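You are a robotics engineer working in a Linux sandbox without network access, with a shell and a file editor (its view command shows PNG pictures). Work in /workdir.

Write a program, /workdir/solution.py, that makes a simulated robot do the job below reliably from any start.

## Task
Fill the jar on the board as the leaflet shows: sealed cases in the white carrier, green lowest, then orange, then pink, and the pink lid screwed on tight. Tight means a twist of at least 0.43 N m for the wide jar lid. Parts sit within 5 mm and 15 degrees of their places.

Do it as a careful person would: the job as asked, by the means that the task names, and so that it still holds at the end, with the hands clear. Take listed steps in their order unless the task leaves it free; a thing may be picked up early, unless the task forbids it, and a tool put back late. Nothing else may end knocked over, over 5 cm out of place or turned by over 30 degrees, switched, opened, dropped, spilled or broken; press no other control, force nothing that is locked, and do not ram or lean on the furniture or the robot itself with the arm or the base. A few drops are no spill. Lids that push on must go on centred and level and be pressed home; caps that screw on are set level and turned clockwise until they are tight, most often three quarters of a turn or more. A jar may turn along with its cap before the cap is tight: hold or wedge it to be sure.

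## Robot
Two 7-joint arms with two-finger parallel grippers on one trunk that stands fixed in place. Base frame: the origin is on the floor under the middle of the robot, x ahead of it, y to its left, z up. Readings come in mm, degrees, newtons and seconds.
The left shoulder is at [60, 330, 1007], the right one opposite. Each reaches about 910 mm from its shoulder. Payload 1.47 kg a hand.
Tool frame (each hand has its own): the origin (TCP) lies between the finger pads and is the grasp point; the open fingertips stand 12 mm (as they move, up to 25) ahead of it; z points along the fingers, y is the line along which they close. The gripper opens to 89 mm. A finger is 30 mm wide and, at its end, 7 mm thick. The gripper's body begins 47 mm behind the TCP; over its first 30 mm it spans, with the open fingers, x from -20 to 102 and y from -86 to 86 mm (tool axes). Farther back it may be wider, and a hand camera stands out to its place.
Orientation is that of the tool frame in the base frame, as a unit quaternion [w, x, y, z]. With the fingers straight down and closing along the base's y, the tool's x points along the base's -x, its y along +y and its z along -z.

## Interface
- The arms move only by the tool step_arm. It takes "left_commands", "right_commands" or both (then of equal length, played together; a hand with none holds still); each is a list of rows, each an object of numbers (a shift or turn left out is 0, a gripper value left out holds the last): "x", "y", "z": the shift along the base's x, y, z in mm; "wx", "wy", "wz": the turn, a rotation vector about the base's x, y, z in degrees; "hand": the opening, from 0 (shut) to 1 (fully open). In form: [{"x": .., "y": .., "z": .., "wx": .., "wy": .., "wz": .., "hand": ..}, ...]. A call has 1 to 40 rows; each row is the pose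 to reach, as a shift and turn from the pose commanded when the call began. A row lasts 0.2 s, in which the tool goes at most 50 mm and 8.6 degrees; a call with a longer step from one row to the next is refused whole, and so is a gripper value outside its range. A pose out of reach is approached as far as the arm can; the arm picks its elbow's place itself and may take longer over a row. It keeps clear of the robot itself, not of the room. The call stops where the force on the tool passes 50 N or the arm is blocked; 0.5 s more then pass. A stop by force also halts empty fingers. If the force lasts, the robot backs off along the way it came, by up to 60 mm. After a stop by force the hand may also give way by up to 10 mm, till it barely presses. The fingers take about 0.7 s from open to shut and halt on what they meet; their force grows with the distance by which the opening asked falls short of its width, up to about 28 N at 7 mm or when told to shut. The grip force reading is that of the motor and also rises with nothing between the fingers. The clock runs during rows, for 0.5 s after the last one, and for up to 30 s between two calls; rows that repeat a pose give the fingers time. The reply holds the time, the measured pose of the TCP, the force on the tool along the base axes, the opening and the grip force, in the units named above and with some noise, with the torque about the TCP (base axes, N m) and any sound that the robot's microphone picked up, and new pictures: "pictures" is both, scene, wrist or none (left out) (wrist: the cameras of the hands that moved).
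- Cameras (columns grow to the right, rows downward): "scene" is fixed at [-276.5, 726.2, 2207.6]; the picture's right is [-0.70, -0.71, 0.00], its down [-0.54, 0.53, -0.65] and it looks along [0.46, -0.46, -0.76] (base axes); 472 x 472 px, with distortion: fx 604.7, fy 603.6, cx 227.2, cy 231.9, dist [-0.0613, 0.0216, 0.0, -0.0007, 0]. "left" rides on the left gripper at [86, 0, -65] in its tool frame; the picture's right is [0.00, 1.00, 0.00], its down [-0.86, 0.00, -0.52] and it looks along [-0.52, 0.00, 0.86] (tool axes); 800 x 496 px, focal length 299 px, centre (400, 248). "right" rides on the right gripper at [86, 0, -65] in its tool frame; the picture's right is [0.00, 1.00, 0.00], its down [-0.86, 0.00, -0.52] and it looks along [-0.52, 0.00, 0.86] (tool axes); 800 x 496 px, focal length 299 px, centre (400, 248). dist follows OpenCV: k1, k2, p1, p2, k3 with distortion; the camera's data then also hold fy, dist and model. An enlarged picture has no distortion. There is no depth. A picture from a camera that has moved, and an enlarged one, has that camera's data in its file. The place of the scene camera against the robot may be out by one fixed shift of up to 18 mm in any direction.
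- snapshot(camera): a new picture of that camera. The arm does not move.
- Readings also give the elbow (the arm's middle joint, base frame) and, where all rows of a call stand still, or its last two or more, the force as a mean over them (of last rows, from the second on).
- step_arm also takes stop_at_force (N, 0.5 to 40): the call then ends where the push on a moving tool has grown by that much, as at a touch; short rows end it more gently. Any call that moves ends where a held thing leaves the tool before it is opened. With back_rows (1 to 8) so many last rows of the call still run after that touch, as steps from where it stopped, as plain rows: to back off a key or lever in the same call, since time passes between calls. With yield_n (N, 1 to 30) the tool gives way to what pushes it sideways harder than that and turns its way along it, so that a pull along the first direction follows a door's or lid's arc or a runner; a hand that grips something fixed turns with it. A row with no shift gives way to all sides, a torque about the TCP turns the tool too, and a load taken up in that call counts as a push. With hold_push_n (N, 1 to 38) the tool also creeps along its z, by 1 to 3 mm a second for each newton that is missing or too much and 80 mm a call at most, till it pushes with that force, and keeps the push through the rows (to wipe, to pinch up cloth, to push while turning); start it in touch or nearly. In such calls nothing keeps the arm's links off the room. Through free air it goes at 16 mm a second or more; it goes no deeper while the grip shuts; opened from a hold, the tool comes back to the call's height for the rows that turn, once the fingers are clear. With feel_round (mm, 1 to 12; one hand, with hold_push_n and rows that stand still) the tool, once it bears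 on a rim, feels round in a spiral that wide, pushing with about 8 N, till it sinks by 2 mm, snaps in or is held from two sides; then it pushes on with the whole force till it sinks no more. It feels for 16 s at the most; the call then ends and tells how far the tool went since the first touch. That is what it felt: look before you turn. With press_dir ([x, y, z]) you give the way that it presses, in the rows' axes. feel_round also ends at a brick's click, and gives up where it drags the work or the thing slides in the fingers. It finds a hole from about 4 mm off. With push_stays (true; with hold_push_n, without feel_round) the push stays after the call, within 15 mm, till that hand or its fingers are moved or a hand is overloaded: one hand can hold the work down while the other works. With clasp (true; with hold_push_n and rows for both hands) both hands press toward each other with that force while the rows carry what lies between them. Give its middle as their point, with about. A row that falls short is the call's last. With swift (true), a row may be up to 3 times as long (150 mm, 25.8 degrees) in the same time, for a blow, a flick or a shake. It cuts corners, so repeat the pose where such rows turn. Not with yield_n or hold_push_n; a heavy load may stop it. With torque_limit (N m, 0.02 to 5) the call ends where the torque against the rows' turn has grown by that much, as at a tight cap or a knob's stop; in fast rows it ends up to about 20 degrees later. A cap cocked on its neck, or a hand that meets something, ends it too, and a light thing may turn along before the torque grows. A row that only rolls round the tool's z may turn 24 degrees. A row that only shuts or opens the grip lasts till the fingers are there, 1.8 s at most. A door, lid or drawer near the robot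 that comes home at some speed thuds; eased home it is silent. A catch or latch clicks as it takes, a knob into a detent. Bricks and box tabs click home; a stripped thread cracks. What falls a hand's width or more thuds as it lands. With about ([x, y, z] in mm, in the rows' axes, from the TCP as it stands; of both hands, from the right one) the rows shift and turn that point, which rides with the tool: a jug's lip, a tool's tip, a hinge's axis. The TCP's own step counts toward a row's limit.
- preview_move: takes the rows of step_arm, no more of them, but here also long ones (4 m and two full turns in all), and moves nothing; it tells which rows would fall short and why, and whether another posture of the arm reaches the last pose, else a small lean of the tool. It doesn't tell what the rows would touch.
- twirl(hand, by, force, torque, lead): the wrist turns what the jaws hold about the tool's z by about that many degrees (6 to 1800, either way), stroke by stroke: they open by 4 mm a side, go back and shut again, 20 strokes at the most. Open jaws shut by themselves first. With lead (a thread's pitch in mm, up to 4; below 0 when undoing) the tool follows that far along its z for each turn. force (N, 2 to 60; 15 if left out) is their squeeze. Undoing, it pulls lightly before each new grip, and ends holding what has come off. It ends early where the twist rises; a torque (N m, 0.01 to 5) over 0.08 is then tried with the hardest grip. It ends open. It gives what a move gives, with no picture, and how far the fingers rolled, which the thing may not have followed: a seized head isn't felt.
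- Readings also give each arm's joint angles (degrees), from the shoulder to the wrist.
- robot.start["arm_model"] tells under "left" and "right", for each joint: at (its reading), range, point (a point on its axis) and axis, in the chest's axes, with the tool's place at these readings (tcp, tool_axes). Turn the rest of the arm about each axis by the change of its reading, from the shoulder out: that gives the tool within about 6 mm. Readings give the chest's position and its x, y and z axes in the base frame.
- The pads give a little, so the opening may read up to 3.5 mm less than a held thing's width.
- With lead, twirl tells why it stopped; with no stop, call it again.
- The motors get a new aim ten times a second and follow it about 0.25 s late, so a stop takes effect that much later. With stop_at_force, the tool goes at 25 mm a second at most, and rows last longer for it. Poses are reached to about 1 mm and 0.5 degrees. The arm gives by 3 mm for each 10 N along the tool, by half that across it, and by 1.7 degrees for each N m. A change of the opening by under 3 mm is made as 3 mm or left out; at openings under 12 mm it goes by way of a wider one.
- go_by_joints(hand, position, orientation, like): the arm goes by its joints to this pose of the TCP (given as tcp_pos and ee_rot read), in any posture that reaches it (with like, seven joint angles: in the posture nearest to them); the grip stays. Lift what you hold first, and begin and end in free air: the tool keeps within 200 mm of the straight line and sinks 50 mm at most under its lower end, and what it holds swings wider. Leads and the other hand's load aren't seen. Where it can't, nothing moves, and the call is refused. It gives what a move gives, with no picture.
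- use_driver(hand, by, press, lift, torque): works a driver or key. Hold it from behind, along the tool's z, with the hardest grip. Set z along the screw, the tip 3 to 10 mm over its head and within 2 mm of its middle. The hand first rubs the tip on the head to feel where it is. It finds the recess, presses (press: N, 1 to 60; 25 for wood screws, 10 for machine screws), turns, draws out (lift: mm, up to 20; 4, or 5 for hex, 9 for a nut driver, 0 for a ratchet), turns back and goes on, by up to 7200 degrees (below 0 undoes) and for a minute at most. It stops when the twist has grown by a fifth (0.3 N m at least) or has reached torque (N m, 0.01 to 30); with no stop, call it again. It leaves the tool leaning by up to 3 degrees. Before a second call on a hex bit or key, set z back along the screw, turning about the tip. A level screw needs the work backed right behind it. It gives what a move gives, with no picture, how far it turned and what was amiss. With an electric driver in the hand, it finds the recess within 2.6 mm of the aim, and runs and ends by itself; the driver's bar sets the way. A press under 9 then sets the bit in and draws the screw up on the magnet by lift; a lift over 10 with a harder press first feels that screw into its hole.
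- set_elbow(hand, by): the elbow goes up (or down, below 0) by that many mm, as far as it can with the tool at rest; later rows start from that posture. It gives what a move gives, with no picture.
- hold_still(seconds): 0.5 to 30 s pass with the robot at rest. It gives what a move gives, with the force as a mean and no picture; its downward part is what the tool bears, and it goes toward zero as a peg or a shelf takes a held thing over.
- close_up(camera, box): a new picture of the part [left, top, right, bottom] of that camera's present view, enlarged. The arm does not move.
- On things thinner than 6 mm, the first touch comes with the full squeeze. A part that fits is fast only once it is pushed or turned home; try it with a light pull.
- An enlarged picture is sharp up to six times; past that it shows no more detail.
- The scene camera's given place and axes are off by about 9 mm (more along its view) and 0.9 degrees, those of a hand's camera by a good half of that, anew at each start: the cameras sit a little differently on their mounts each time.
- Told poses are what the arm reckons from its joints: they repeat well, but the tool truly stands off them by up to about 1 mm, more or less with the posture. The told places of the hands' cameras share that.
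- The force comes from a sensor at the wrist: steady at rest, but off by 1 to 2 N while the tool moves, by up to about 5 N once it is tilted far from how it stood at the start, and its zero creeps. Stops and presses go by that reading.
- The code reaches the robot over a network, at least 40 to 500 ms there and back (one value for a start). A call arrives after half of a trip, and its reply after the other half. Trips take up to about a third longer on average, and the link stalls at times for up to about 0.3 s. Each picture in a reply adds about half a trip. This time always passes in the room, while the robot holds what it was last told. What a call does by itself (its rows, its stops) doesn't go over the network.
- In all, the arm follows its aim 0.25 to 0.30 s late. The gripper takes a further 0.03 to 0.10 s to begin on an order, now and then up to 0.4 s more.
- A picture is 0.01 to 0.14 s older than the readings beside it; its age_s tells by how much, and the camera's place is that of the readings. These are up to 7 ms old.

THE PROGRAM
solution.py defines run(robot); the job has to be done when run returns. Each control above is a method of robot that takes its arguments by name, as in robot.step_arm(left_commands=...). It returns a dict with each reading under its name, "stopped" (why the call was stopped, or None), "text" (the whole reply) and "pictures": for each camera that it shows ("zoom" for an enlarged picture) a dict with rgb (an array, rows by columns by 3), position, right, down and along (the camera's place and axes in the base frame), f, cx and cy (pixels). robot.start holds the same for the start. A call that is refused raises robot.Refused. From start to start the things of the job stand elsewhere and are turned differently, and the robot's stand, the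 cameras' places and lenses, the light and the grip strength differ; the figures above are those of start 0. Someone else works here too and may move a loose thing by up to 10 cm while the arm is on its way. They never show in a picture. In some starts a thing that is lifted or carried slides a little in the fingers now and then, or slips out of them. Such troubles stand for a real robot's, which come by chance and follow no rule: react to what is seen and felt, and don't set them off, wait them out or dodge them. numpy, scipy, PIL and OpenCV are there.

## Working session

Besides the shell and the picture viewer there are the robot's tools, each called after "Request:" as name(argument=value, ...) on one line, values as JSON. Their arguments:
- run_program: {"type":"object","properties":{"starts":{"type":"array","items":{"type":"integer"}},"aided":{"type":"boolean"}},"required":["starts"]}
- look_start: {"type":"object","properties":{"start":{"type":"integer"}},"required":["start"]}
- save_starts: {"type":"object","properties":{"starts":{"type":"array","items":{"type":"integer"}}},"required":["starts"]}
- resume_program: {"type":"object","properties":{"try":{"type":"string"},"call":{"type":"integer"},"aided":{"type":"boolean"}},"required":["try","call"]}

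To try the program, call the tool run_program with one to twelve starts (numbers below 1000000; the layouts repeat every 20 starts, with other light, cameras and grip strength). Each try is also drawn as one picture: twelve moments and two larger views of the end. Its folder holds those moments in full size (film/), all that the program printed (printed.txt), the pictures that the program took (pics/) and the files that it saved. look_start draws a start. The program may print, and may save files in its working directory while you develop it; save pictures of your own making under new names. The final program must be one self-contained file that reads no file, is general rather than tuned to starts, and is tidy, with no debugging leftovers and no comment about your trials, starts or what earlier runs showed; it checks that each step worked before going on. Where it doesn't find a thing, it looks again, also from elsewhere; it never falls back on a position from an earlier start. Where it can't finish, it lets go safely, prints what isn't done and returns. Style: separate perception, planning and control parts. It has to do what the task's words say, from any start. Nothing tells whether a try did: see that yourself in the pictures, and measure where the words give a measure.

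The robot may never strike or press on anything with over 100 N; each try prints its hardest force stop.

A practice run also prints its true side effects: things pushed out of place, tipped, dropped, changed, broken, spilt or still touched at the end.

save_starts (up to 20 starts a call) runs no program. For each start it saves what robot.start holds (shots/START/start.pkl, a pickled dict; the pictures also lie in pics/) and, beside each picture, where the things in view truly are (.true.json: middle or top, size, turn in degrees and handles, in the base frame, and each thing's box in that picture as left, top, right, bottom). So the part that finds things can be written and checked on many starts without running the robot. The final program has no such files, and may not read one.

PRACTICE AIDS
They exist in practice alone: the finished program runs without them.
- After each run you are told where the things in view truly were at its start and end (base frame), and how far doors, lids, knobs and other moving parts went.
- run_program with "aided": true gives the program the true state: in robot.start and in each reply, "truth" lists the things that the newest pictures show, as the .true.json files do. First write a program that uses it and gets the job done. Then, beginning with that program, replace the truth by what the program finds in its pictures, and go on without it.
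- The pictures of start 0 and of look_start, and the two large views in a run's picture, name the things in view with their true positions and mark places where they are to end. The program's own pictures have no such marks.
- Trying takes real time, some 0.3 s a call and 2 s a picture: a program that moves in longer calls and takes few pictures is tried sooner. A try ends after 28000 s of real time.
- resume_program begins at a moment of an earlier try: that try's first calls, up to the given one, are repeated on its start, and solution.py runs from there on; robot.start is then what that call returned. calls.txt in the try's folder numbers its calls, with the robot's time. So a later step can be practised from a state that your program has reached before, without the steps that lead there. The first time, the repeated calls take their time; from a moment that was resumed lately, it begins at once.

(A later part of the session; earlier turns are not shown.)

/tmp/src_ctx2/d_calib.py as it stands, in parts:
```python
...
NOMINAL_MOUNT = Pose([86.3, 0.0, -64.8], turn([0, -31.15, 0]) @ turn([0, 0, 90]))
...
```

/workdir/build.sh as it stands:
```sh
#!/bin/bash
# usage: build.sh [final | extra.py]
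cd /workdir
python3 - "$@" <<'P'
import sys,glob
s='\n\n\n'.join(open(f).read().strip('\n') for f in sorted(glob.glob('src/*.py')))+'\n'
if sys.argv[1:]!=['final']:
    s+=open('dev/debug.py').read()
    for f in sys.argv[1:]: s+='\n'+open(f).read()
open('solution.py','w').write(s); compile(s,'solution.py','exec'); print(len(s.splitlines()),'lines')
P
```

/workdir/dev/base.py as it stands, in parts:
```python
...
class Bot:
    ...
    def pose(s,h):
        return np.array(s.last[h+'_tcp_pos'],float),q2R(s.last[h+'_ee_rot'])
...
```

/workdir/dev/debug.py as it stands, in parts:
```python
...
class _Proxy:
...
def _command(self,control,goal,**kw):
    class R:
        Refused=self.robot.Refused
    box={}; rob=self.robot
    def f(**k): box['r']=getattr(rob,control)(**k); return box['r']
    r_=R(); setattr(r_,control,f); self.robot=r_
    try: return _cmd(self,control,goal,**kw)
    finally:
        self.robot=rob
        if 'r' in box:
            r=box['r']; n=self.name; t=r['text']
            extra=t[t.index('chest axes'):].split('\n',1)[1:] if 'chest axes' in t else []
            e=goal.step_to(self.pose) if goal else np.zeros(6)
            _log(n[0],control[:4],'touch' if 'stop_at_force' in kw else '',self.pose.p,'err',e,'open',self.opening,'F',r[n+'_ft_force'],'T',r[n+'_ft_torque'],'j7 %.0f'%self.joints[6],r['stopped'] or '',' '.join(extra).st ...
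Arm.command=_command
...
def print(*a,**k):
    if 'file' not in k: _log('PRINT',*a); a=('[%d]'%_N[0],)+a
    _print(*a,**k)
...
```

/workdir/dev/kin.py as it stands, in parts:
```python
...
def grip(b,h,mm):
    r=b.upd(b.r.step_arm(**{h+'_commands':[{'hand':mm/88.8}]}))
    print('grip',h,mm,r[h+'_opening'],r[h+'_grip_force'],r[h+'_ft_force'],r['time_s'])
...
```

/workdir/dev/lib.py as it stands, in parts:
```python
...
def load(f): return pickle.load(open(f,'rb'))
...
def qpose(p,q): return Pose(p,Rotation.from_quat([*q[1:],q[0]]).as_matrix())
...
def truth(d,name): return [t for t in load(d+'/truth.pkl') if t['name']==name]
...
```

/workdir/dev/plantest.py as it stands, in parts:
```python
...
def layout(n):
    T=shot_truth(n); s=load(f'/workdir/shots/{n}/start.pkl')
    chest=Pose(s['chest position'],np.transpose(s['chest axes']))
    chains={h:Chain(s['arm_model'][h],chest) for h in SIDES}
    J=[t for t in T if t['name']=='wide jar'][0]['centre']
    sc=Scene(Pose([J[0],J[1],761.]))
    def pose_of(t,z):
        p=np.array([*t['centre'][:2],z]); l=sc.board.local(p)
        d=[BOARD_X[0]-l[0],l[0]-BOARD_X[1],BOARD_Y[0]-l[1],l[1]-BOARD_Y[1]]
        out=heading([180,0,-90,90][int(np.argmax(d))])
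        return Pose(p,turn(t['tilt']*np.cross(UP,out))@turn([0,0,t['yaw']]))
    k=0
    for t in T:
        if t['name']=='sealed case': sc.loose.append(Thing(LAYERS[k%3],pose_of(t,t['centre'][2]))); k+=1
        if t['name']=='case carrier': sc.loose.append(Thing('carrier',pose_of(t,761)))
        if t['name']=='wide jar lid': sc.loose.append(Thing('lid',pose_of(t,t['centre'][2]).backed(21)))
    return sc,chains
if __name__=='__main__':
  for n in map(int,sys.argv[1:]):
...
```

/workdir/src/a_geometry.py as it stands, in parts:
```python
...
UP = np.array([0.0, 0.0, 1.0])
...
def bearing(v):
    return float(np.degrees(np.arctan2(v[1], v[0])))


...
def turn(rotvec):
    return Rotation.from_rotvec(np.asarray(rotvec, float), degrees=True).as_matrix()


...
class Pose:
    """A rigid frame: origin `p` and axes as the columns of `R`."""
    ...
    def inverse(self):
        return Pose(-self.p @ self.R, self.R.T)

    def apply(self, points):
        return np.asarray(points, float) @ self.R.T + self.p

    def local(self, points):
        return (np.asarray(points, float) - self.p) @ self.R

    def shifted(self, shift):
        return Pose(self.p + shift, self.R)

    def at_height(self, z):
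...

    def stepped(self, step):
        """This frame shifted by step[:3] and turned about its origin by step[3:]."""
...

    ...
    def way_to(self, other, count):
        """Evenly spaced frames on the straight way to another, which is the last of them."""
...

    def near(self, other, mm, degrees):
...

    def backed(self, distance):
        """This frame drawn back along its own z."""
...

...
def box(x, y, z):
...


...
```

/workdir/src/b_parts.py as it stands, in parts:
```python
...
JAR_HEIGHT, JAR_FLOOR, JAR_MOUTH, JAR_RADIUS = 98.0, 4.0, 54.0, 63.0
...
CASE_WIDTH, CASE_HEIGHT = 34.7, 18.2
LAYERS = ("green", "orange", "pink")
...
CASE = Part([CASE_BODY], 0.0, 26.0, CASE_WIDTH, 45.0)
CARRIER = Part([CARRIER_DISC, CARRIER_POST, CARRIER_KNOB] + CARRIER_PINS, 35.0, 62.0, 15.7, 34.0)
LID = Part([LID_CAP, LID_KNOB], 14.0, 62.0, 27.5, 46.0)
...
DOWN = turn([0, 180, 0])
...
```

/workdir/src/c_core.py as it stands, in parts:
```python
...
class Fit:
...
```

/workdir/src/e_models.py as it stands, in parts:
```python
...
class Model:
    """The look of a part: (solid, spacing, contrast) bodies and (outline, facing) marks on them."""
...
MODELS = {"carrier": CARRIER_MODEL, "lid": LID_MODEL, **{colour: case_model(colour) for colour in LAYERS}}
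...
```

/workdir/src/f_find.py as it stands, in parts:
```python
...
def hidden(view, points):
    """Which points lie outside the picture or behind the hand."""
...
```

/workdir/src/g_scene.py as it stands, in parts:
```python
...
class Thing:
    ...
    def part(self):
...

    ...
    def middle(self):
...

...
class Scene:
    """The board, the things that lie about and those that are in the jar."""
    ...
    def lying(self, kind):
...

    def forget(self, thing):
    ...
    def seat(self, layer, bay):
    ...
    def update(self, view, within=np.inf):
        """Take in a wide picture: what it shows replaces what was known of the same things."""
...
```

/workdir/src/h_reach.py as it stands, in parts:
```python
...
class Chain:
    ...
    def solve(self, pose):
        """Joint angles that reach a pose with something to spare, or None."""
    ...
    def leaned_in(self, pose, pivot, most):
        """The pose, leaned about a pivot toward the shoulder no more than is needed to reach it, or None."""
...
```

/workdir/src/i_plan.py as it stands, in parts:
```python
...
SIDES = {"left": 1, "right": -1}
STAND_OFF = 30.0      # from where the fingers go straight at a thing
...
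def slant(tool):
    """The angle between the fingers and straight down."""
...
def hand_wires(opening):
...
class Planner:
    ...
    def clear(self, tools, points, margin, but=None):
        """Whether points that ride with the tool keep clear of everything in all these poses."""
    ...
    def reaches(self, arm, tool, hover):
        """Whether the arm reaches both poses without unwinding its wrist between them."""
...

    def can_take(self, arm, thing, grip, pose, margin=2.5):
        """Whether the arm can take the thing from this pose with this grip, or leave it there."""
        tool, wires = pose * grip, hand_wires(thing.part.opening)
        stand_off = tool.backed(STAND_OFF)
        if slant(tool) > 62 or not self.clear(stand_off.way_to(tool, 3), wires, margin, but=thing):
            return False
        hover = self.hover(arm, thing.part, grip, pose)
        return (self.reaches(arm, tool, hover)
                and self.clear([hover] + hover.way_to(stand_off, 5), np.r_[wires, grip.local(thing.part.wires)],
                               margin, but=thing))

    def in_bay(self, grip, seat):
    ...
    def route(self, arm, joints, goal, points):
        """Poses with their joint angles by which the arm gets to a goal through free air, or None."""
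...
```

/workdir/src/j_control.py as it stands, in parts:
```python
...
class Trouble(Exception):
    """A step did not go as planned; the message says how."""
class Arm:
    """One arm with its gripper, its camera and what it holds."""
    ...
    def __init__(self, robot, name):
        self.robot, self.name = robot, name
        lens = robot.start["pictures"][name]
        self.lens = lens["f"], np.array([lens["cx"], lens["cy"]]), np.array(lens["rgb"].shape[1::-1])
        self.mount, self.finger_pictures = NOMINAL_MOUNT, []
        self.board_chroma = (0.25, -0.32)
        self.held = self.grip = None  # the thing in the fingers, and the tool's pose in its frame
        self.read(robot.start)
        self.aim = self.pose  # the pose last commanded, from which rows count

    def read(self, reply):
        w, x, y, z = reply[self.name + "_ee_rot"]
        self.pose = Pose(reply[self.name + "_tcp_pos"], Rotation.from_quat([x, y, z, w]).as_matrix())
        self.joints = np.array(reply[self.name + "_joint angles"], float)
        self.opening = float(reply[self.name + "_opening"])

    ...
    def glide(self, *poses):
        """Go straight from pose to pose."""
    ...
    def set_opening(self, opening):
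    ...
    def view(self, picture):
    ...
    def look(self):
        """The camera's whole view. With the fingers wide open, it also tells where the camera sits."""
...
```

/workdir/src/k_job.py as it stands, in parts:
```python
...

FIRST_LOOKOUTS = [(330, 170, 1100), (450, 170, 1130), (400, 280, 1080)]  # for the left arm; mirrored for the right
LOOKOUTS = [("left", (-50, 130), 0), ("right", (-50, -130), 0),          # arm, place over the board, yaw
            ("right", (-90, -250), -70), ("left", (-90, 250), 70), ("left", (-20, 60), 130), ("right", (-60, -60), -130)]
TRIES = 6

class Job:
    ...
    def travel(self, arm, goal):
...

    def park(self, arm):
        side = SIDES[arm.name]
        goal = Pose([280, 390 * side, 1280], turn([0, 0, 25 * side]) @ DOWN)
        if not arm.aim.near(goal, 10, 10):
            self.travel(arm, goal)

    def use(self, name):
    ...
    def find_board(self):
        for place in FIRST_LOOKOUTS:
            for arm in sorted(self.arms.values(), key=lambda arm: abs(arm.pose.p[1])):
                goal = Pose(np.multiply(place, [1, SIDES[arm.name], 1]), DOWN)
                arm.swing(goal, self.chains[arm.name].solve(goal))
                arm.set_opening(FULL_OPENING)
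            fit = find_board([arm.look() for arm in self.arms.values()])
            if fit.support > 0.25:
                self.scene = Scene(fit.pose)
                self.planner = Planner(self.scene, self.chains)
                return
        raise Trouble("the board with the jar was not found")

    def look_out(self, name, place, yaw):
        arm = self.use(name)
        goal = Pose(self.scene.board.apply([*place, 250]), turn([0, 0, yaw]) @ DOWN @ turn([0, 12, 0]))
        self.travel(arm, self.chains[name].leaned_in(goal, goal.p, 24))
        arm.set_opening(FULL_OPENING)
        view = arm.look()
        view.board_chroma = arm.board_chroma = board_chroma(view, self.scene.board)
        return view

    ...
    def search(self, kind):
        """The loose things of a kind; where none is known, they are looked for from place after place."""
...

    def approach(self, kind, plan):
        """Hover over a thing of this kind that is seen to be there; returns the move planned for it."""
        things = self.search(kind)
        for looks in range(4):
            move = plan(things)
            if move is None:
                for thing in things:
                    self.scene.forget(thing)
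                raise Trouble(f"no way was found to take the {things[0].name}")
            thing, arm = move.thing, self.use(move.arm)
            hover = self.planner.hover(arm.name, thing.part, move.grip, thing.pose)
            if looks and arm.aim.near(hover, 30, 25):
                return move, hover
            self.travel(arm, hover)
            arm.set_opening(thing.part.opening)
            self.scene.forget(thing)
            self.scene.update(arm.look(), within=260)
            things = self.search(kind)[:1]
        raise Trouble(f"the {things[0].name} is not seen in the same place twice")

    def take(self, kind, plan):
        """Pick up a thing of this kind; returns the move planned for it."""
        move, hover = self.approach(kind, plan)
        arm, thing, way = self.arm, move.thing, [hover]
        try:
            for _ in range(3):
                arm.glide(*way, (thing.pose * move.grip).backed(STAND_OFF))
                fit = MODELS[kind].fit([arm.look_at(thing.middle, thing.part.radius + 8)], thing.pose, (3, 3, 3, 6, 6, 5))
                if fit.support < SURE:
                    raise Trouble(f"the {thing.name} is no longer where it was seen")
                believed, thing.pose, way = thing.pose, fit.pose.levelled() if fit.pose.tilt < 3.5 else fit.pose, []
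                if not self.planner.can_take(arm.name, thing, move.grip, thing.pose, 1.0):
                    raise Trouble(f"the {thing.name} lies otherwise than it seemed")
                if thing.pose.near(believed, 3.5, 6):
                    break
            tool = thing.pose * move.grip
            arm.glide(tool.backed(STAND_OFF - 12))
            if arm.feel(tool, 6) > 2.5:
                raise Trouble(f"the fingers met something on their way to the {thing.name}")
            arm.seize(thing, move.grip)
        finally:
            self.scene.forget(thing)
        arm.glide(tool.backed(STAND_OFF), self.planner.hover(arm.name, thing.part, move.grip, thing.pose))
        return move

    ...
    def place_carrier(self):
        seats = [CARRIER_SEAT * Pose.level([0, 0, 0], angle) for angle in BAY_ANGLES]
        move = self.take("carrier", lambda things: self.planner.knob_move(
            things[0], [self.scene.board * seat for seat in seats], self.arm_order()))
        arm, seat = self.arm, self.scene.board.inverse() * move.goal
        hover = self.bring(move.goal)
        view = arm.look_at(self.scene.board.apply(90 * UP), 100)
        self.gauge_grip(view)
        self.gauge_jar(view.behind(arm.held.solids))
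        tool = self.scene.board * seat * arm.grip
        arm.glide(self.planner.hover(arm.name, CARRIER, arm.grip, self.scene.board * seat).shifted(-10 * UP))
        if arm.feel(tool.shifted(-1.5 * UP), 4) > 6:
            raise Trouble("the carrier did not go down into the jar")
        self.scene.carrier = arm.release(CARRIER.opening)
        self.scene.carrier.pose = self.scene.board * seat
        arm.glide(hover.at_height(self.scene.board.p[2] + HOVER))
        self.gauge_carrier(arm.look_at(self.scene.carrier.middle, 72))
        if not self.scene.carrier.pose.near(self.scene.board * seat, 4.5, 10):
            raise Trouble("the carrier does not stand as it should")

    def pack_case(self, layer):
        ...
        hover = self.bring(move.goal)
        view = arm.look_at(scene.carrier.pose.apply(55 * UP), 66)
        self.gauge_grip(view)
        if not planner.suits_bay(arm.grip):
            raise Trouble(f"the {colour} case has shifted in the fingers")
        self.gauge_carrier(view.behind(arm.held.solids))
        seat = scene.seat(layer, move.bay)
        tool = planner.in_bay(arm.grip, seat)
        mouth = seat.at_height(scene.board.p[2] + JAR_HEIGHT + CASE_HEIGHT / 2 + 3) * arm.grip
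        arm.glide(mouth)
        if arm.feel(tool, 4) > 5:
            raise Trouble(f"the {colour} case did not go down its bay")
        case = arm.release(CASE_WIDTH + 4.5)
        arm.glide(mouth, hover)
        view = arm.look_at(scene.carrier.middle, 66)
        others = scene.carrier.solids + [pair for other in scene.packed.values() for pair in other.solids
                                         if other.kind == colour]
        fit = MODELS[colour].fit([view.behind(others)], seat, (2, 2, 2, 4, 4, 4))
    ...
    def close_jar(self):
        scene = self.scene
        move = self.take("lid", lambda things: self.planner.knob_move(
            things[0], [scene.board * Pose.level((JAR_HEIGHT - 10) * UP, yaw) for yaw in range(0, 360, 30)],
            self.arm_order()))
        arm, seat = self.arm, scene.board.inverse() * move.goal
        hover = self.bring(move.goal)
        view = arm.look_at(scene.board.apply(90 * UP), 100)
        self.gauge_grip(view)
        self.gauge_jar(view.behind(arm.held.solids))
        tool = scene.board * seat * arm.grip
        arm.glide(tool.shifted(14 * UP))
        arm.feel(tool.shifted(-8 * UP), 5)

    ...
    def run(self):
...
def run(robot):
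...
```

Request:
run_program(starts=[43,45,51,48])

```text
start 43: the program ran to its end; ended at 5 s after 4 calls; force stops 0; side effects: none; picture: runs/010_start43/film.png
truly, at the start (base frame, mm): case carrier middle [312.0, 87.0, 805.0], turned 89.0 degrees; sealed case middle [501.0, 232.0, 770.0], turned 52.0 degrees; sealed case middle [425.0, 241.0, 770.0], turned -141.0 degrees; sealed case middle [276.0, -55.0, 765.0], turned -79.0 degrees; sealed case middle [413.0, 172.0, 770.0], turned 108.0 degrees; sealed case middle [384.0, -14.0, 770.0], turned -46.0 degrees; sealed case middle [421.0, -88.0, 770.0], turned -178.0 degrees; sealed case middle [478.0, 353.0, 765.0], turned 109.0 degrees; sealed case middle [487.0, -94.0, 770.0], turned 163.0 degrees; sealed case middle [284.0, 194.0, 767.0], turned 125.0 degrees; wide jar lid middle [455.0, -231.0, 780.0], turned 97.0 degrees; wide jar middle [487.0, 60.0, 810.0], turned -90.0 degrees; case lid middle [603.0, 392.0, 769.0], turned to -0.0 degrees (shut 0.0, open 170.0); jar board middle [427.0, 60.0, 759.0], turned -90.0 degrees; spare case middle [603.0, 392.0, 759.0], turned -96.0 degrees; case lid middle [655.0, 385.0, 769.0], turned to -0.0 degrees (shut 0.0, open 170.0)
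truly, at the end (base frame, mm): case carrier middle [312.0, 87.0, 805.0], turned 89.0 degrees; sealed case middle [501.0, 232.0, 770.0], turned 52.0 degrees; sealed case middle [425.0, 241.0, 770.0], turned -141.0 degrees; sealed case middle [276.0, -55.0, 765.0], turned -79.0 degrees; sealed case middle [413.0, 172.0, 770.0], turned 108.0 degrees; sealed case middle [384.0, -14.0, 770.0], turned -46.0 degrees; sealed case middle [421.0, -88.0, 770.0], turned -178.0 degrees; sealed case middle [478.0, 353.0, 765.0], turned 109.0 degrees; sealed case middle [487.0, -94.0, 770.0], turned 163.0 degrees; sealed case middle [284.0, 194.0, 767.0], turned 125.0 degrees; wide jar lid middle [455.0, -231.0, 780.0], turned 97.0 degrees; wide jar middle [487.0, 60.0, 810.0], turned -90.0 degrees; jar board middle [427.0, 60.0, 759.0], turned -90.0 degrees; jar leaflet middle [670.0, -275.0, 883.0], turned -90.0 degrees; jar lid middle [655.0, 2.0, 859.0], turned -160.0 degrees
truly, parts that move: case lid turns from 0 (shut) to 170 (open) degrees: -0 at the start, -0 to -0 on the way, -0 at the end; case lid turns from 0 (shut) to 170 (open) degrees: -0 at the start, -0 to -0 on the way, -0 at the end
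[4] Trying again: the right arm has no free way.
[4] Trying again: the right arm has no free way.
[4] Trying again: the right arm has no free way.
[4] Trying again: the right arm has no free way.
[4] Trying again: the right arm has no free way.
[4] Not done: the right arm has no free way.
calls 4 robot s 3.4 real s 17

start 45: the program ran to its end; ended at 6 s after 4 calls; force stops 0; side effects: none; picture: runs/010_start45/film.png
truly, at the start (base frame, mm): case carrier middle [305.0, 60.0, 805.0], turned -60.0 degrees; sealed case middle [496.0, 310.0, 770.0], turned 92.0 degrees; sealed case middle [476.0, 174.0, 770.0], turned -82.0 degrees; sealed case middle [478.0, -43.0, 770.0], turned -89.0 degrees; sealed case middle [284.0, 215.0, 770.0], turned -141.0 degrees; sealed case middle [414.0, 215.0, 770.0], turned -5.0 degrees; sealed case middle [282.0, -201.0, 770.0], turned 58.0 degrees; sealed case middle [378.0, 339.0, 770.0], turned 78.0 degrees; sealed case middle [318.0, -100.0, 770.0], turned 66.0 degrees; sealed case middle [343.0, 192.0, 770.0], turned 0.0 degrees; wide jar lid middle [419.0, -226.0, 781.0], turned -116.0 degrees; jar leaflet middle [620.0, -275.0, 883.0], turned -90.0 degrees; wide jar middle [437.0, 60.0, 810.0], turned -90.0 degrees; jar lid middle [605.0, 2.0, 859.0], turned -160.0 degrees; jar board middle [377.0, 60.0, 759.0], turned -90.0 degrees; knobbed jar middle [605.0, 2.0, 800.0], turned -160.0 degrees
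truly, at the end (base frame, mm): case carrier middle [305.0, 60.0, 805.0], turned -60.0 degrees; sealed case middle [496.0, 310.0, 770.0], turned 92.0 degrees; sealed case middle [476.0, 174.0, 770.0], turned -82.0 degrees; sealed case middle [478.0, -43.0, 770.0], turned -89.0 degrees; sealed case middle [284.0, 215.0, 770.0], turned -141.0 degrees; sealed case middle [414.0, 215.0, 770.0], turned -5.0 degrees; sealed case middle [282.0, -201.0, 770.0], turned 58.0 degrees; sealed case middle [378.0, 339.0, 770.0], turned 78.0 degrees; sealed case middle [318.0, -100.0, 770.0], turned 66.0 degrees; sealed case middle [343.0, 192.0, 770.0], turned 0.0 degrees; wide jar lid middle [419.0, -226.0, 781.0], turned -116.0 degrees; wide jar middle [437.0, 60.0, 810.0], turned -90.0 degrees; jar board middle [377.0, 60.0, 759.0], turned -90.0 degrees; jar leaflet middle [620.0, -275.0, 883.0], turned -90.0 degrees; jar lid middle [605.0, 2.0, 859.0], turned -160.0 degrees; knobbed jar middle [605.0, 2.0, 800.0], turned -160.0 degrees
[4] Trying again: the right arm has no free way.
[4] Trying again: the right arm has no free way.
[4] Trying again: the right arm has no free way.
[4] Trying again: the right arm has no free way.
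[4] Trying again: the right arm has no free way.
[4] Not done: the right arm has no free way.
calls 4 robot s 3.9 real s 17

start 51: the program ran to its end; ended at 4 s after 4 calls; force stops 0; side effects: none; picture: runs/010_start51/film.png
truly, at the start (base frame, mm): case carrier middle [556.0, -18.0, 805.0], turned 176.0 degrees; sealed case middle [704.0, 228.0, 770.0], turned 156.0 degrees; sealed case middle [609.0, 230.0, 770.0], turned -113.0 degrees; sealed case middle [512.0, -241.0, 770.0], turned -80.0 degrees; sealed case middle [591.0, 80.0, 770.0], turned 96.0 degrees; sealed case middle [648.0, 102.0, 770.0], turned -104.0 degrees; sealed case middle [493.0, -159.0, 770.0], turned -164.0 degrees; sealed case middle [482.0, 111.0, 766.0], turned 90.0 degrees; sealed case middle [737.0, 66.0, 770.0], turned -82.0 degrees; sealed case middle [713.0, 145.0, 770.0], turned -165.0 degrees; wide jar lid middle [676.0, -208.0, 782.0], turned -63.0 degrees; jar board middle [627.0, -40.0, 759.0], turned -90.0 degrees; wide jar middle [687.0, -40.0, 810.0], turned -90.0 degrees
truly, at the end (base frame, mm): case carrier middle [556.0, -18.0, 805.0], turned 176.0 degrees; sealed case middle [704.0, 228.0, 770.0], turned 156.0 degrees; sealed case middle [609.0, 230.0, 770.0], turned -113.0 degrees; sealed case middle [512.0, -241.0, 770.0], turned -80.0 degrees; sealed case middle [591.0, 80.0, 770.0], turned 96.0 degrees; sealed case middle [648.0, 102.0, 770.0], turned -104.0 degrees; sealed case middle [493.0, -159.0, 770.0], turned -164.0 degrees; sealed case middle [482.0, 111.0, 766.0], turned 90.0 degrees; sealed case middle [737.0, 66.0, 770.0], turned -82.0 degrees; sealed case middle [713.0, 145.0, 770.0], turned -165.0 degrees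; wide jar lid middle [676.0, -208.0, 782.0], turned -63.0 degrees
[4] Trying again: the right arm has no free way.
[4] Trying again: the right arm has no free way.
[4] Trying again: the right arm has no free way.
[4] Trying again: the right arm has no free way.
[4] Trying again: the right arm has no free way.
[4] Not done: the right arm has no free way.
calls 4 robot s 3.2 real s 16

start 48: the program ran to its end; ended at 3 s after 4 calls; force stops 0; side effects: none; picture: runs/010_start48/film.png
truly, at the start (base frame, mm): case carrier middle [266.0, -9.0, 805.0], turned -5.0 degrees; sealed case middle [229.0, 154.0, 765.0], turned 177.0 degrees; sealed case middle [355.0, 163.0, 770.0], turned 99.0 degrees; sealed case middle [268.0, -136.0, 770.0], turned 77.0 degrees; sealed case middle [330.0, 259.0, 770.0], turned 129.0 degrees; sealed case middle [430.0, 173.0, 770.0], turned -156.0 degrees; sealed case middle [302.0, -230.0, 770.0], turned -93.0 degrees; sealed case middle [457.0, 266.0, 770.0], turned -38.0 degrees; sealed case middle [247.0, -254.0, 770.0], turned 120.0 degrees; sealed case middle [523.0, 201.0, 766.0], turned -42.0 degrees; wide jar lid middle [420.0, -203.0, 782.0], turned -18.0 degrees; wide jar middle [437.0, 10.0, 810.0], turned -90.0 degrees; jar board middle [377.0, 10.0, 759.0], turned -90.0 degrees; jar lid middle [605.0, -48.0, 859.0], turned -160.0 degrees; case lid middle [553.0, 342.0, 769.0], turned to -0.0 degrees (shut 0.0, open 170.0); spare case middle [553.0, 342.0, 759.0], turned -96.0 degrees
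truly, at the end (base frame, mm): case carrier middle [266.0, -9.0, 805.0], turned -5.0 degrees; sealed case middle [229.0, 154.0, 765.0], turned 177.0 degrees; sealed case middle [355.0, 163.0, 770.0], turned 99.0 degrees; sealed case middle [268.0, -136.0, 770.0], turned 77.0 degrees; sealed case middle [330.0, 259.0, 770.0], turned 129.0 degrees; sealed case middle [430.0, 173.0, 770.0], turned -156.0 degrees; sealed case middle [302.0, -230.0, 770.0], turned -93.0 degrees; sealed case middle [457.0, 266.0, 770.0], turned -38.0 degrees; sealed case middle [247.0, -254.0, 770.0], turned 120.0 degrees; sealed case middle [523.0, 201.0, 766.0], turned -42.0 degrees; wide jar lid middle [420.0, -203.0, 782.0], turned -18.0 degrees; wide jar middle [437.0, 10.0, 810.0], turned -90.0 degrees; jar board middle [377.0, 10.0, 759.0], turned -90.0 degrees; jar lid middle [605.0, -48.0, 859.0], turned -160.0 degrees; jar leaflet middle [620.0, -325.0, 883.0], turned -90.0 degrees; knobbed jar middle [605.0, -48.0, 800.0], turned -160.0 degrees
truly, parts that move: case lid turns from 0 (shut) to 170 (open) degrees: -0 at the start, -0 to -0 on the way, -0 at the end
[4] Trying again: the right arm has no free way.
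[4] Trying again: the right arm has no free way.
[4] Trying again: the right arm has no free way.
[4] Trying again: the right arm has no free way.
[4] Trying again: the right arm has no free way.
[4] Not done: the right arm has no free way.
calls 4 robot s 2.8 real s 13
```

```bash
cd /workdir; cat runs/010_start43/log.txt | head -12; python3 - <<'E'
__name__='x'
exec(open('dev/plantest.py').read())
for n in range(20):
    sc,ch=layout(n); P=Planner(sc,ch)
    out=[]
    for h,side in SIDES.items():
        j=ch[h].solve(Pose([330,170*side,1100],DOWN))
        g=Pose([280,390*side,1280],turn([0,0,25*side])@DOWN)
        out.append((ch[h].solve(g), P.route(h,j,g,hand_wires(89)) is not None))
    if n<3 or not all(o[1] for o in out): print(n,out)
E
```

```text
[  1   1.6] r go_b  [ 329.9 -170.1 1099.9] err [-0.1 -0.1 -0.1  0.1 -0.2 -0.1] open 88.7 F [0.2, 0.1, 0.0] T [-0.01, 0.01, 0.0] j7 -149  
[  2   3.4] l go_b  [ 330.  170. 1100.] err [ 0.   0.   0.  -0.  -0.2  0.2] open 88.7 F [0.1, 0.3, 0.4] T [-0.05, 0.02, 0.0] j7 -149  
[  3   3.4]    measure_mount sup 0.96 [-3.7 -3.5 -3. ] yaw -0.0 tilt 0.3
[  3   3.4]    view l f 299 pose drift [ 0.2 -0.4  0.3 -0.   0.2 -0.1]
[  4   3.4]    measure_mount sup 0.96 [0.7 1.5 2.4] yaw 0.1 tilt 0.2
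[  4   3.4]    view r f 299 pose drift [-0.4 -0.1 -0.4  0.1  0.1 -0. ]
[  4   3.4]    find_board sup 0.53 [487.1  60.6 758.7] yaw -0.1 tilt 0.0
[  4   3.4] ===== survey
[  4   3.4] PRINT Trying again: the right arm has no free way.
[  4   3.4] ===== recover
[  4   3.4] ===== survey
[  4   3.4] PRINT Trying again: the right arm has no free way.
0 [(None, False), (None, False)]
1 [(None, False), (None, False)]
2 [(None, False), (None, False)]
3 [(None, False), (None, False)]
4 [(None, False), (None, False)]
5 [(None, False), (None, False)]
6 [(None, False), (None, False)]
7 [(None, False), (None, False)]
8 [(None, False), (None, False)]
9 [(None, False), (None, False)]
10 [(None, False), (None, False)]
11 [(None, False), (None, False)]
12 [(None, False), (None, False)]
13 [(None, False), (None, False)]
14 [(None, False), (None, False)]
15 [(None, False), (None, False)]
16 [(None, False), (None, False)]
17 [(None, False), (None, False)]
18 [(None, False), (None, False)]
19 [(None, False), (None, False)]
```

```bash
cd /workdir; python3 - <<'E'
def sub(f,a,b):
    s=open(f).read(); assert a in s,(f,a); open(f,'w').write(s.replace(a,b,1))
f='src/k_job.py'
sub(f,'''FIRST_LOOKOUTS = [(330, 170, 1100), (450, 170, 1130), (400, 280, 1080)]  # for the left arm; mirrored for the right
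LOOKOUTS = [("left", (-50, 130), 0), ("right", (-50, -130), 0),          # arm, place over the board, yaw
            ("right", (-90, -250), -70), ("left", (-90, 250), 70), ("left", (-20, 60), 130), ("right", (-60, -60), -130)]
''','''# Places for the left hand, mirrored for the right: to look for the board, and to wait.
FIRST_LOOKOUTS = [(330, 170, 1100), (450, 170, 1130), (400, 280, 1080)]
PARKING = (280, 390, 1280)
# Places over the board to look from: arm, x and y in the board's frame, turn of the hand against the arm.
LOOKOUTS = [("left", (-50, 130), 25), ("right", (-50, -130), 25), ("right", (-90, -250), 90),
            ("left", (-90, 250), 90), ("left", (-20, 60), 160), ("right", (-60, -60), 160)]
''')
sub(f,'''    def park(self, arm):
        side = SIDES[arm.name]
        goal = Pose([280, 390 * side, 1280], turn([0, 0, 25 * side]) @ DOWN)
''','''    def downward(self, arm, place, swivel, pitch=0.0):
        """The tool pointing down at a place, swivelled outward from the line of its arm."""
        yaw = bearing(place - self.chains[arm.name].shoulder) + SIDES[arm.name] * swivel
        return Pose(place, turn([0, 0, yaw]) @ DOWN @ turn([0, pitch, 0]))

    def park(self, arm):
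        goal = self.downward(arm, np.multiply(PARKING, [1, SIDES[arm.name], 1]), 60)
''')
sub(f,"goal = Pose(np.multiply(place, [1, SIDES[arm.name], 1]), DOWN)","goal = self.downward(arm, np.multiply(place, [1, SIDES[arm.name], 1]), 30)")
sub(f,"def look_out(self, name, place, yaw):","def look_out(self, name, place, swivel):")
sub(f,"goal = Pose(self.scene.board.apply([*place, 250]), turn([0, 0, yaw]) @ DOWN @ turn([0, 12, 0]))","goal = self.downward(arm, self.scene.board.apply([*place, 250]), swivel, 12)")
E
cat > dev/fake.py <<'E'
"""Kinematics-only stand-in for the robot, with perception replaced by the truth."""
_main=__name__; __name__='x'
exec(open('/workdir/dev/plantest.py').read())
rng=np.random.default_rng(0)
class Fake:
    class Refused(Exception): pass
    def __init__(s,n):
        s.world,s.ch=layout(n); s.start=load(f'/workdir/shots/{n}/start.pkl'); s.t=0; s.n=0; s.pics=0
        s.things=list(s.world.loose); s.P=Planner(s.world,s.ch)
        s.pose={h:qpose(s.start[h+'_tcp_pos'],s.start[h+'_ee_rot']) for h in SIDES}
        s.q={h:np.array(s.start[h+'_joint angles']) for h in SIDES}; s.open={h:88.8 for h in SIDES}; s.held={}; s.hook=None
    def reply(s,stopped=None):
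        r={'stopped':stopped,'text':'','time_s':s.t}; s.n+=1
        for h,(t,g) in s.held.items(): t.pose=s.pose[h]*g
        if s.hook: s.hook(s)
        for h in SIDES:
            x,y,z,w=Rotation.from_matrix(s.pose[h].R).as_quat()
            r.update({h+'_tcp_pos':s.pose[h].p,h+'_ee_rot':[w,x,y,z],h+'_joint angles':s.q[h],h+'_opening':s.open[h],h+'_ft_force':[0,0,0],h+'_ft_torque':[0,0,0]})
        return r
    def go_by_joints(s,hand,position,orientation,like):
        s.t+=1+np.abs(s.q[hand]-like).max()/100; s.pose[hand]=qpose(position,orientation); s.q[hand]=np.array(like); return s.reply()
    def step_arm(s,left_commands=None,right_commands=None,stop_at_force=None,**kw):
        h='left' if left_commands else 'right'; rows=left_commands or right_commands; assert len(rows)<=40,len(rows)
        p0=s.pose[h]; ch=s.ch[h]; s.t+=0.5+0.2*len(rows)
        for row in rows:
            p=p0.stepped(np.array([row.get(k,0.) for k in Arm.ROW_KEYS])); assert p.near(s.pose[h],50,8.6)
            keep=ch.SPARE,ch.stretch; ch.SPARE=np.zeros(7); ch.stretch+=9; q=ch.solve(p); ch.SPARE,ch.stretch=keep
            if q is None or abs(q[6]-s.q[h][6])>60: print('   UNREACHABLE ROW',h,p.p,q,s.q[h])
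            else: s.q[h]=q
            s.pose[h]=p
            if 'hand' in row:
                o=row['hand']*88.8; s.t+=.5
                if o<s.open[h] and h not in s.held:
                    for t in s.things:
                        tip=t.pose.local(p.backed(-24).p)
                        if o<t.part.width<=s.open[h]+1 and np.linalg.norm(tip-{'carrier':72,'lid':25}.get(t.kind,0)*UP)<12:
                            s.held[h]=(t,p.inverse()*t.pose); o=t.part.width; s.world.forget(t); break
                elif h in s.held and o>s.open[h]:
                    t,g=s.held.pop(h); t.pose=p*g; l=s.world.board.local(t.pose.p)
                    if np.linalg.norm(l[:2])<60 and t.kind in LAYERS: t.pose=t.pose.at_height(768+18.2*(LAYERS.index(t.kind)+.5))
                    elif np.linalg.norm(l[:2])>60: t.pose=t.pose.shifted(1.5*UP); s.world.loose.append(t)
                s.open[h]=o
        return s.reply()
    def twirl(s,hand,**kw):
        s.held.pop(hand,None); s.open[hand]=36; r=s.reply(); r['text']='the twist reached 0.6 N m'; return r
    def pic(s,camera):
        s.pics+=1; c=s.pose[camera]*NOMINAL_MOUNT
        return dict(rgb=np.zeros((496,800,3),np.uint8),position=c.p,right=c.R[:,0],down=c.R[:,1],along=c.R[:,2],f=299,cx=400,cy=248)
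    def snapshot(s,camera): return {'pictures':{camera:s.pic(camera)}}
    def close_up(s,camera,box):
        assert box[0]>=-1e-6 and box[1]>=-1e-6 and box[2]<=800.001 and box[3]<=496.001; return {'pictures':{'zoom':s.pic(camera)}}
F=[None]
def noisy(p,k=1): return p.stepped(rng.normal(size=6)*.3*k)
def measure_mount(p): return Fit(NOMINAL_MOUNT,1)
def find_board(v): return Fit(F[0].world.board,1)
def fit_jar(v,p,f=None): return Fit(F[0].world.board,1)
def board_chroma(v,b): return (0,0)
def _spot(self,view,kind,within):
    return [Fit(noisy(t.pose,2),.8) for t in F[0].world.loose if t.kind==kind and np.linalg.norm((t.pose.p-view.camera.p)[:2])<within and not hidden(view,t.middle[None])[0]]
Scene.spot=_spot
def _fit(self,views,pose,freedom,reaches=None):
    kind=[k for k,m in MODELS.items() if m is self][0]; f=F[0]
    frame=Pose()
    if np.linalg.norm(pose.p)<200: frame=[f.pose[h] for h in f.held][0] if f.held else Pose()
    c=[frame.inverse()*t.pose for t in f.things if t.kind==kind]; c=min(c,key=lambda p:np.linalg.norm(p.p-pose.p))
    return Fit(noisy(c),.8) if np.linalg.norm(c.p-pose.p)<8 else Fit(pose,.1)
Model.fit=_fit
if _main=='__main__':
    for n in map(int,sys.argv[1:]):
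        F[0]=f=Fake(n); t0=time.time(); run(f)
        print(n,'calls',f.n,'pics',f.pics,'t %.0f'%f.t,'left',[t.kind for t in f.world.loose],'cpu %.0f'%(time.time()-t0),flush=True)
E
(python3 dev/fake.py 0 1 2 3 4 5 6 7 8 9 > /tmp/p1.txt 2>&1 &  python3 dev/fake.py 10 11 12 13 14 15 16 17 18 19 > /tmp/p2.txt 2>&1; wait); cat /tmp/p1.txt /tmp/p2.txt | cut -c1-200 | head -80
```

```text
0 calls 149 pics 51 t 231 left [] cpu 10
1 calls 149 pics 51 t 228 left [] cpu 11
2 calls 164 pics 55 t 259 left [] cpu 13
3 calls 149 pics 51 t 229 left [] cpu 9
4 calls 137 pics 49 t 213 left [] cpu 7
Trying again: the carrier lies otherwise than it seemed.
Trying again: the lid is not seen in the same place twice.
5 calls 148 pics 57 t 240 left [] cpu 7
6 calls 149 pics 52 t 232 left [] cpu 8
7 calls 139 pics 51 t 220 left [] cpu 9
Trying again: the carrier lies otherwise than it seemed.
8 calls 146 pics 53 t 228 left [] cpu 7
Trying again: the orange case is not seen in the same place twice.
9 calls 152 pics 55 t 236 left [] cpu 8
10 calls 149 pics 51 t 223 left [] cpu 10
   UNREACHABLE ROW right [699.65 -20.25 894.97] None [ 25.79  56.8    0.    40.92   0.34  80.05 -34.09]
   UNREACHABLE ROW right [699.65 -20.25 890.14] None [ 25.79  56.8    0.    40.92   0.34  80.05 -34.09]
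   UNREACHABLE ROW right [699.65 -20.25 894.97] None [ 25.64  61.52   0.    37.73   0.68  80.31 -33.92]
11 calls 191 pics 59 t 296 left [] cpu 29
12 calls 137 pics 49 t 207 left [] cpu 8
13 calls 140 pics 49 t 220 left [] cpu 10
14 calls 162 pics 54 t 265 left [] cpu 12
15 calls 162 pics 53 t 257 left [] cpu 11
16 calls 150 pics 51 t 230 left [] cpu 7
17 calls 138 pics 49 t 217 left [] cpu 6
18 calls 138 pics 50 t 219 left [] cpu 7
19 calls 138 pics 49 t 213 left [] cpu 7
```

```bash
cd /workdir; python3 - <<'E'
def sub(f,a,b):
    s=open(f).read(); assert a in s,(f,a); open(f,'w').write(s.replace(a,b,1))
f='src/k_job.py'
s=open(f).read()
a=s.index('    def approach('); b=s.index('    def take(')
s=s[:a]+'''    def approach(self, kind, plan):
        """Hover over a thing of this kind that was just seen to be there; returns the move planned for it."""
        things, confirmed = self.search(kind), False
        for _ in range(4):
            move = plan(things)
            if move is None:
                for thing in things:
                    self.scene.forget(thing)
                raise Trouble(f"no way was found to take the {things[0].name}")
            thing, arm = move.thing, self.use(move.arm)
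            hover = self.planner.hover(arm.name, thing.part, move.grip, thing.pose)
            if not arm.aim.near(hover, 30, 25):
                self.travel(arm, hover)
            arm.set_opening(thing.part.opening)
            if confirmed:
                return move, hover
            self.scene.forget(thing)
            self.scene.update(arm.look(), within=260)
            confirmed = any(np.linalg.norm(seen.pose.p - thing.pose.p) < 30 for seen in self.scene.lying(kind))
            things = self.search(kind)[:1]
        raise Trouble(f"the {things[0].name} is not seen in the same place twice")

'''+s[b:]
open(f,'w').write(s)
sub(f,"if not self.planner.can_take(arm.name, thing, move.grip, thing.pose, 1.0):","if not self.planner.has_room(thing, thing.pose * move.grip, 0.5):")
sub(f,"arm.glide(tool.backed(STAND_OFF), self.planner.hover(arm.name, thing.part, move.grip, thing.pose))","arm.glide(tool.backed(STAND_OFF), hover)")
sub(f,'''        mouth = seat.at_height(scene.board.p[2] + JAR_HEIGHT + CASE_HEIGHT / 2 + 3) * arm.grip
''','''        mouth = planner.over_mouth(arm.name, CASE, arm.grip, seat)
''')
sub(f,'''        arm.glide(self.planner.hover(arm.name, CARRIER, arm.grip, self.scene.board * seat).shifted(-10 * UP))
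''','''        arm.glide(self.planner.over_mouth(arm.name, CARRIER, arm.grip, self.scene.board * seat))
''')
sub(f,"        arm.glide(tool.shifted(14 * UP))\n","        arm.glide(self.planner.over_mouth(arm.name, LID, arm.grip, scene.board * seat))\n")
f='src/i_plan.py'
sub(f,'''    def can_take(self, arm, thing, grip, pose, margin=2.5):
        """Whether the arm can take the thing from this pose with this grip, or leave it there."""
        tool, wires = pose * grip, hand_wires(thing.part.opening)
        stand_off = tool.backed(STAND_OFF)
        if slant(tool) > 62 or not self.clear(stand_off.way_to(tool, 3), wires, margin, but=thing):
            return False
        hover = self.hover(arm, thing.part, grip, pose)
        return (self.reaches(arm, tool, hover)
                and self.clear([hover] + hover.way_to(stand_off, 5), np.r_[wires, grip.local(thing.part.wires)],
                               margin, but=thing))
''','''    def has_room(self, thing, tool, margin):
        """Whether the open fingers can go straight at a thing till the tool has this pose."""
        return self.clear(tool.backed(STAND_OFF).way_to(tool, 3), hand_wires(thing.part.opening), margin, but=thing)

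    def can_take(self, arm, thing, grip, pose, margin=2.5):
        """Whether the arm can take the thing from this pose with this grip, or leave it there."""
        tool = pose * grip
        if slant(tool) > 62 or not self.has_room(thing, tool, margin):
            return False
        hover = self.hover(arm, thing.part, grip, pose)
        points = np.r_[hand_wires(thing.part.opening), grip.local(thing.part.wires)]
        return (self.reaches(arm, tool, hover)
                and self.clear([hover] + hover.way_to(tool.backed(STAND_OFF), 5), points, margin, but=thing))

    def over_mouth(self, arm, part, grip, seat):
        """The tool when the part is just above the jar's rim, straight over its seat."""
        bottom = self.scene.board.p[2] + JAR_HEIGHT + 5
        above = seat.at_height(bottom - part.wires[:, 2].min())
        return self.chains[arm].leaned_in(above * grip, above.at_height(bottom).p, 6) or above * grip
''')
E
(python3 dev/fake.py 5 8 9 0 > /tmp/p1.txt 2>&1 &  python3 dev/fake.py 11 15 > /tmp/p2.txt 2>&1; wait); cat /tmp/p1.txt /tmp/p2.txt | cut -c1-200 | head -80; ./build.sh
```

```text
5 calls 139 pics 49 t 218 left [] cpu 5
8 calls 137 pics 49 t 209 left [] cpu 5
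9 calls 147 pics 51 t 225 left [] cpu 9
0 calls 149 pics 51 t 231 left [] cpu 10
11 calls 189 pics 57 t 292 left [] cpu 20
15 calls 162 pics 53 t 263 left [] cpu 15
1662 lines
```

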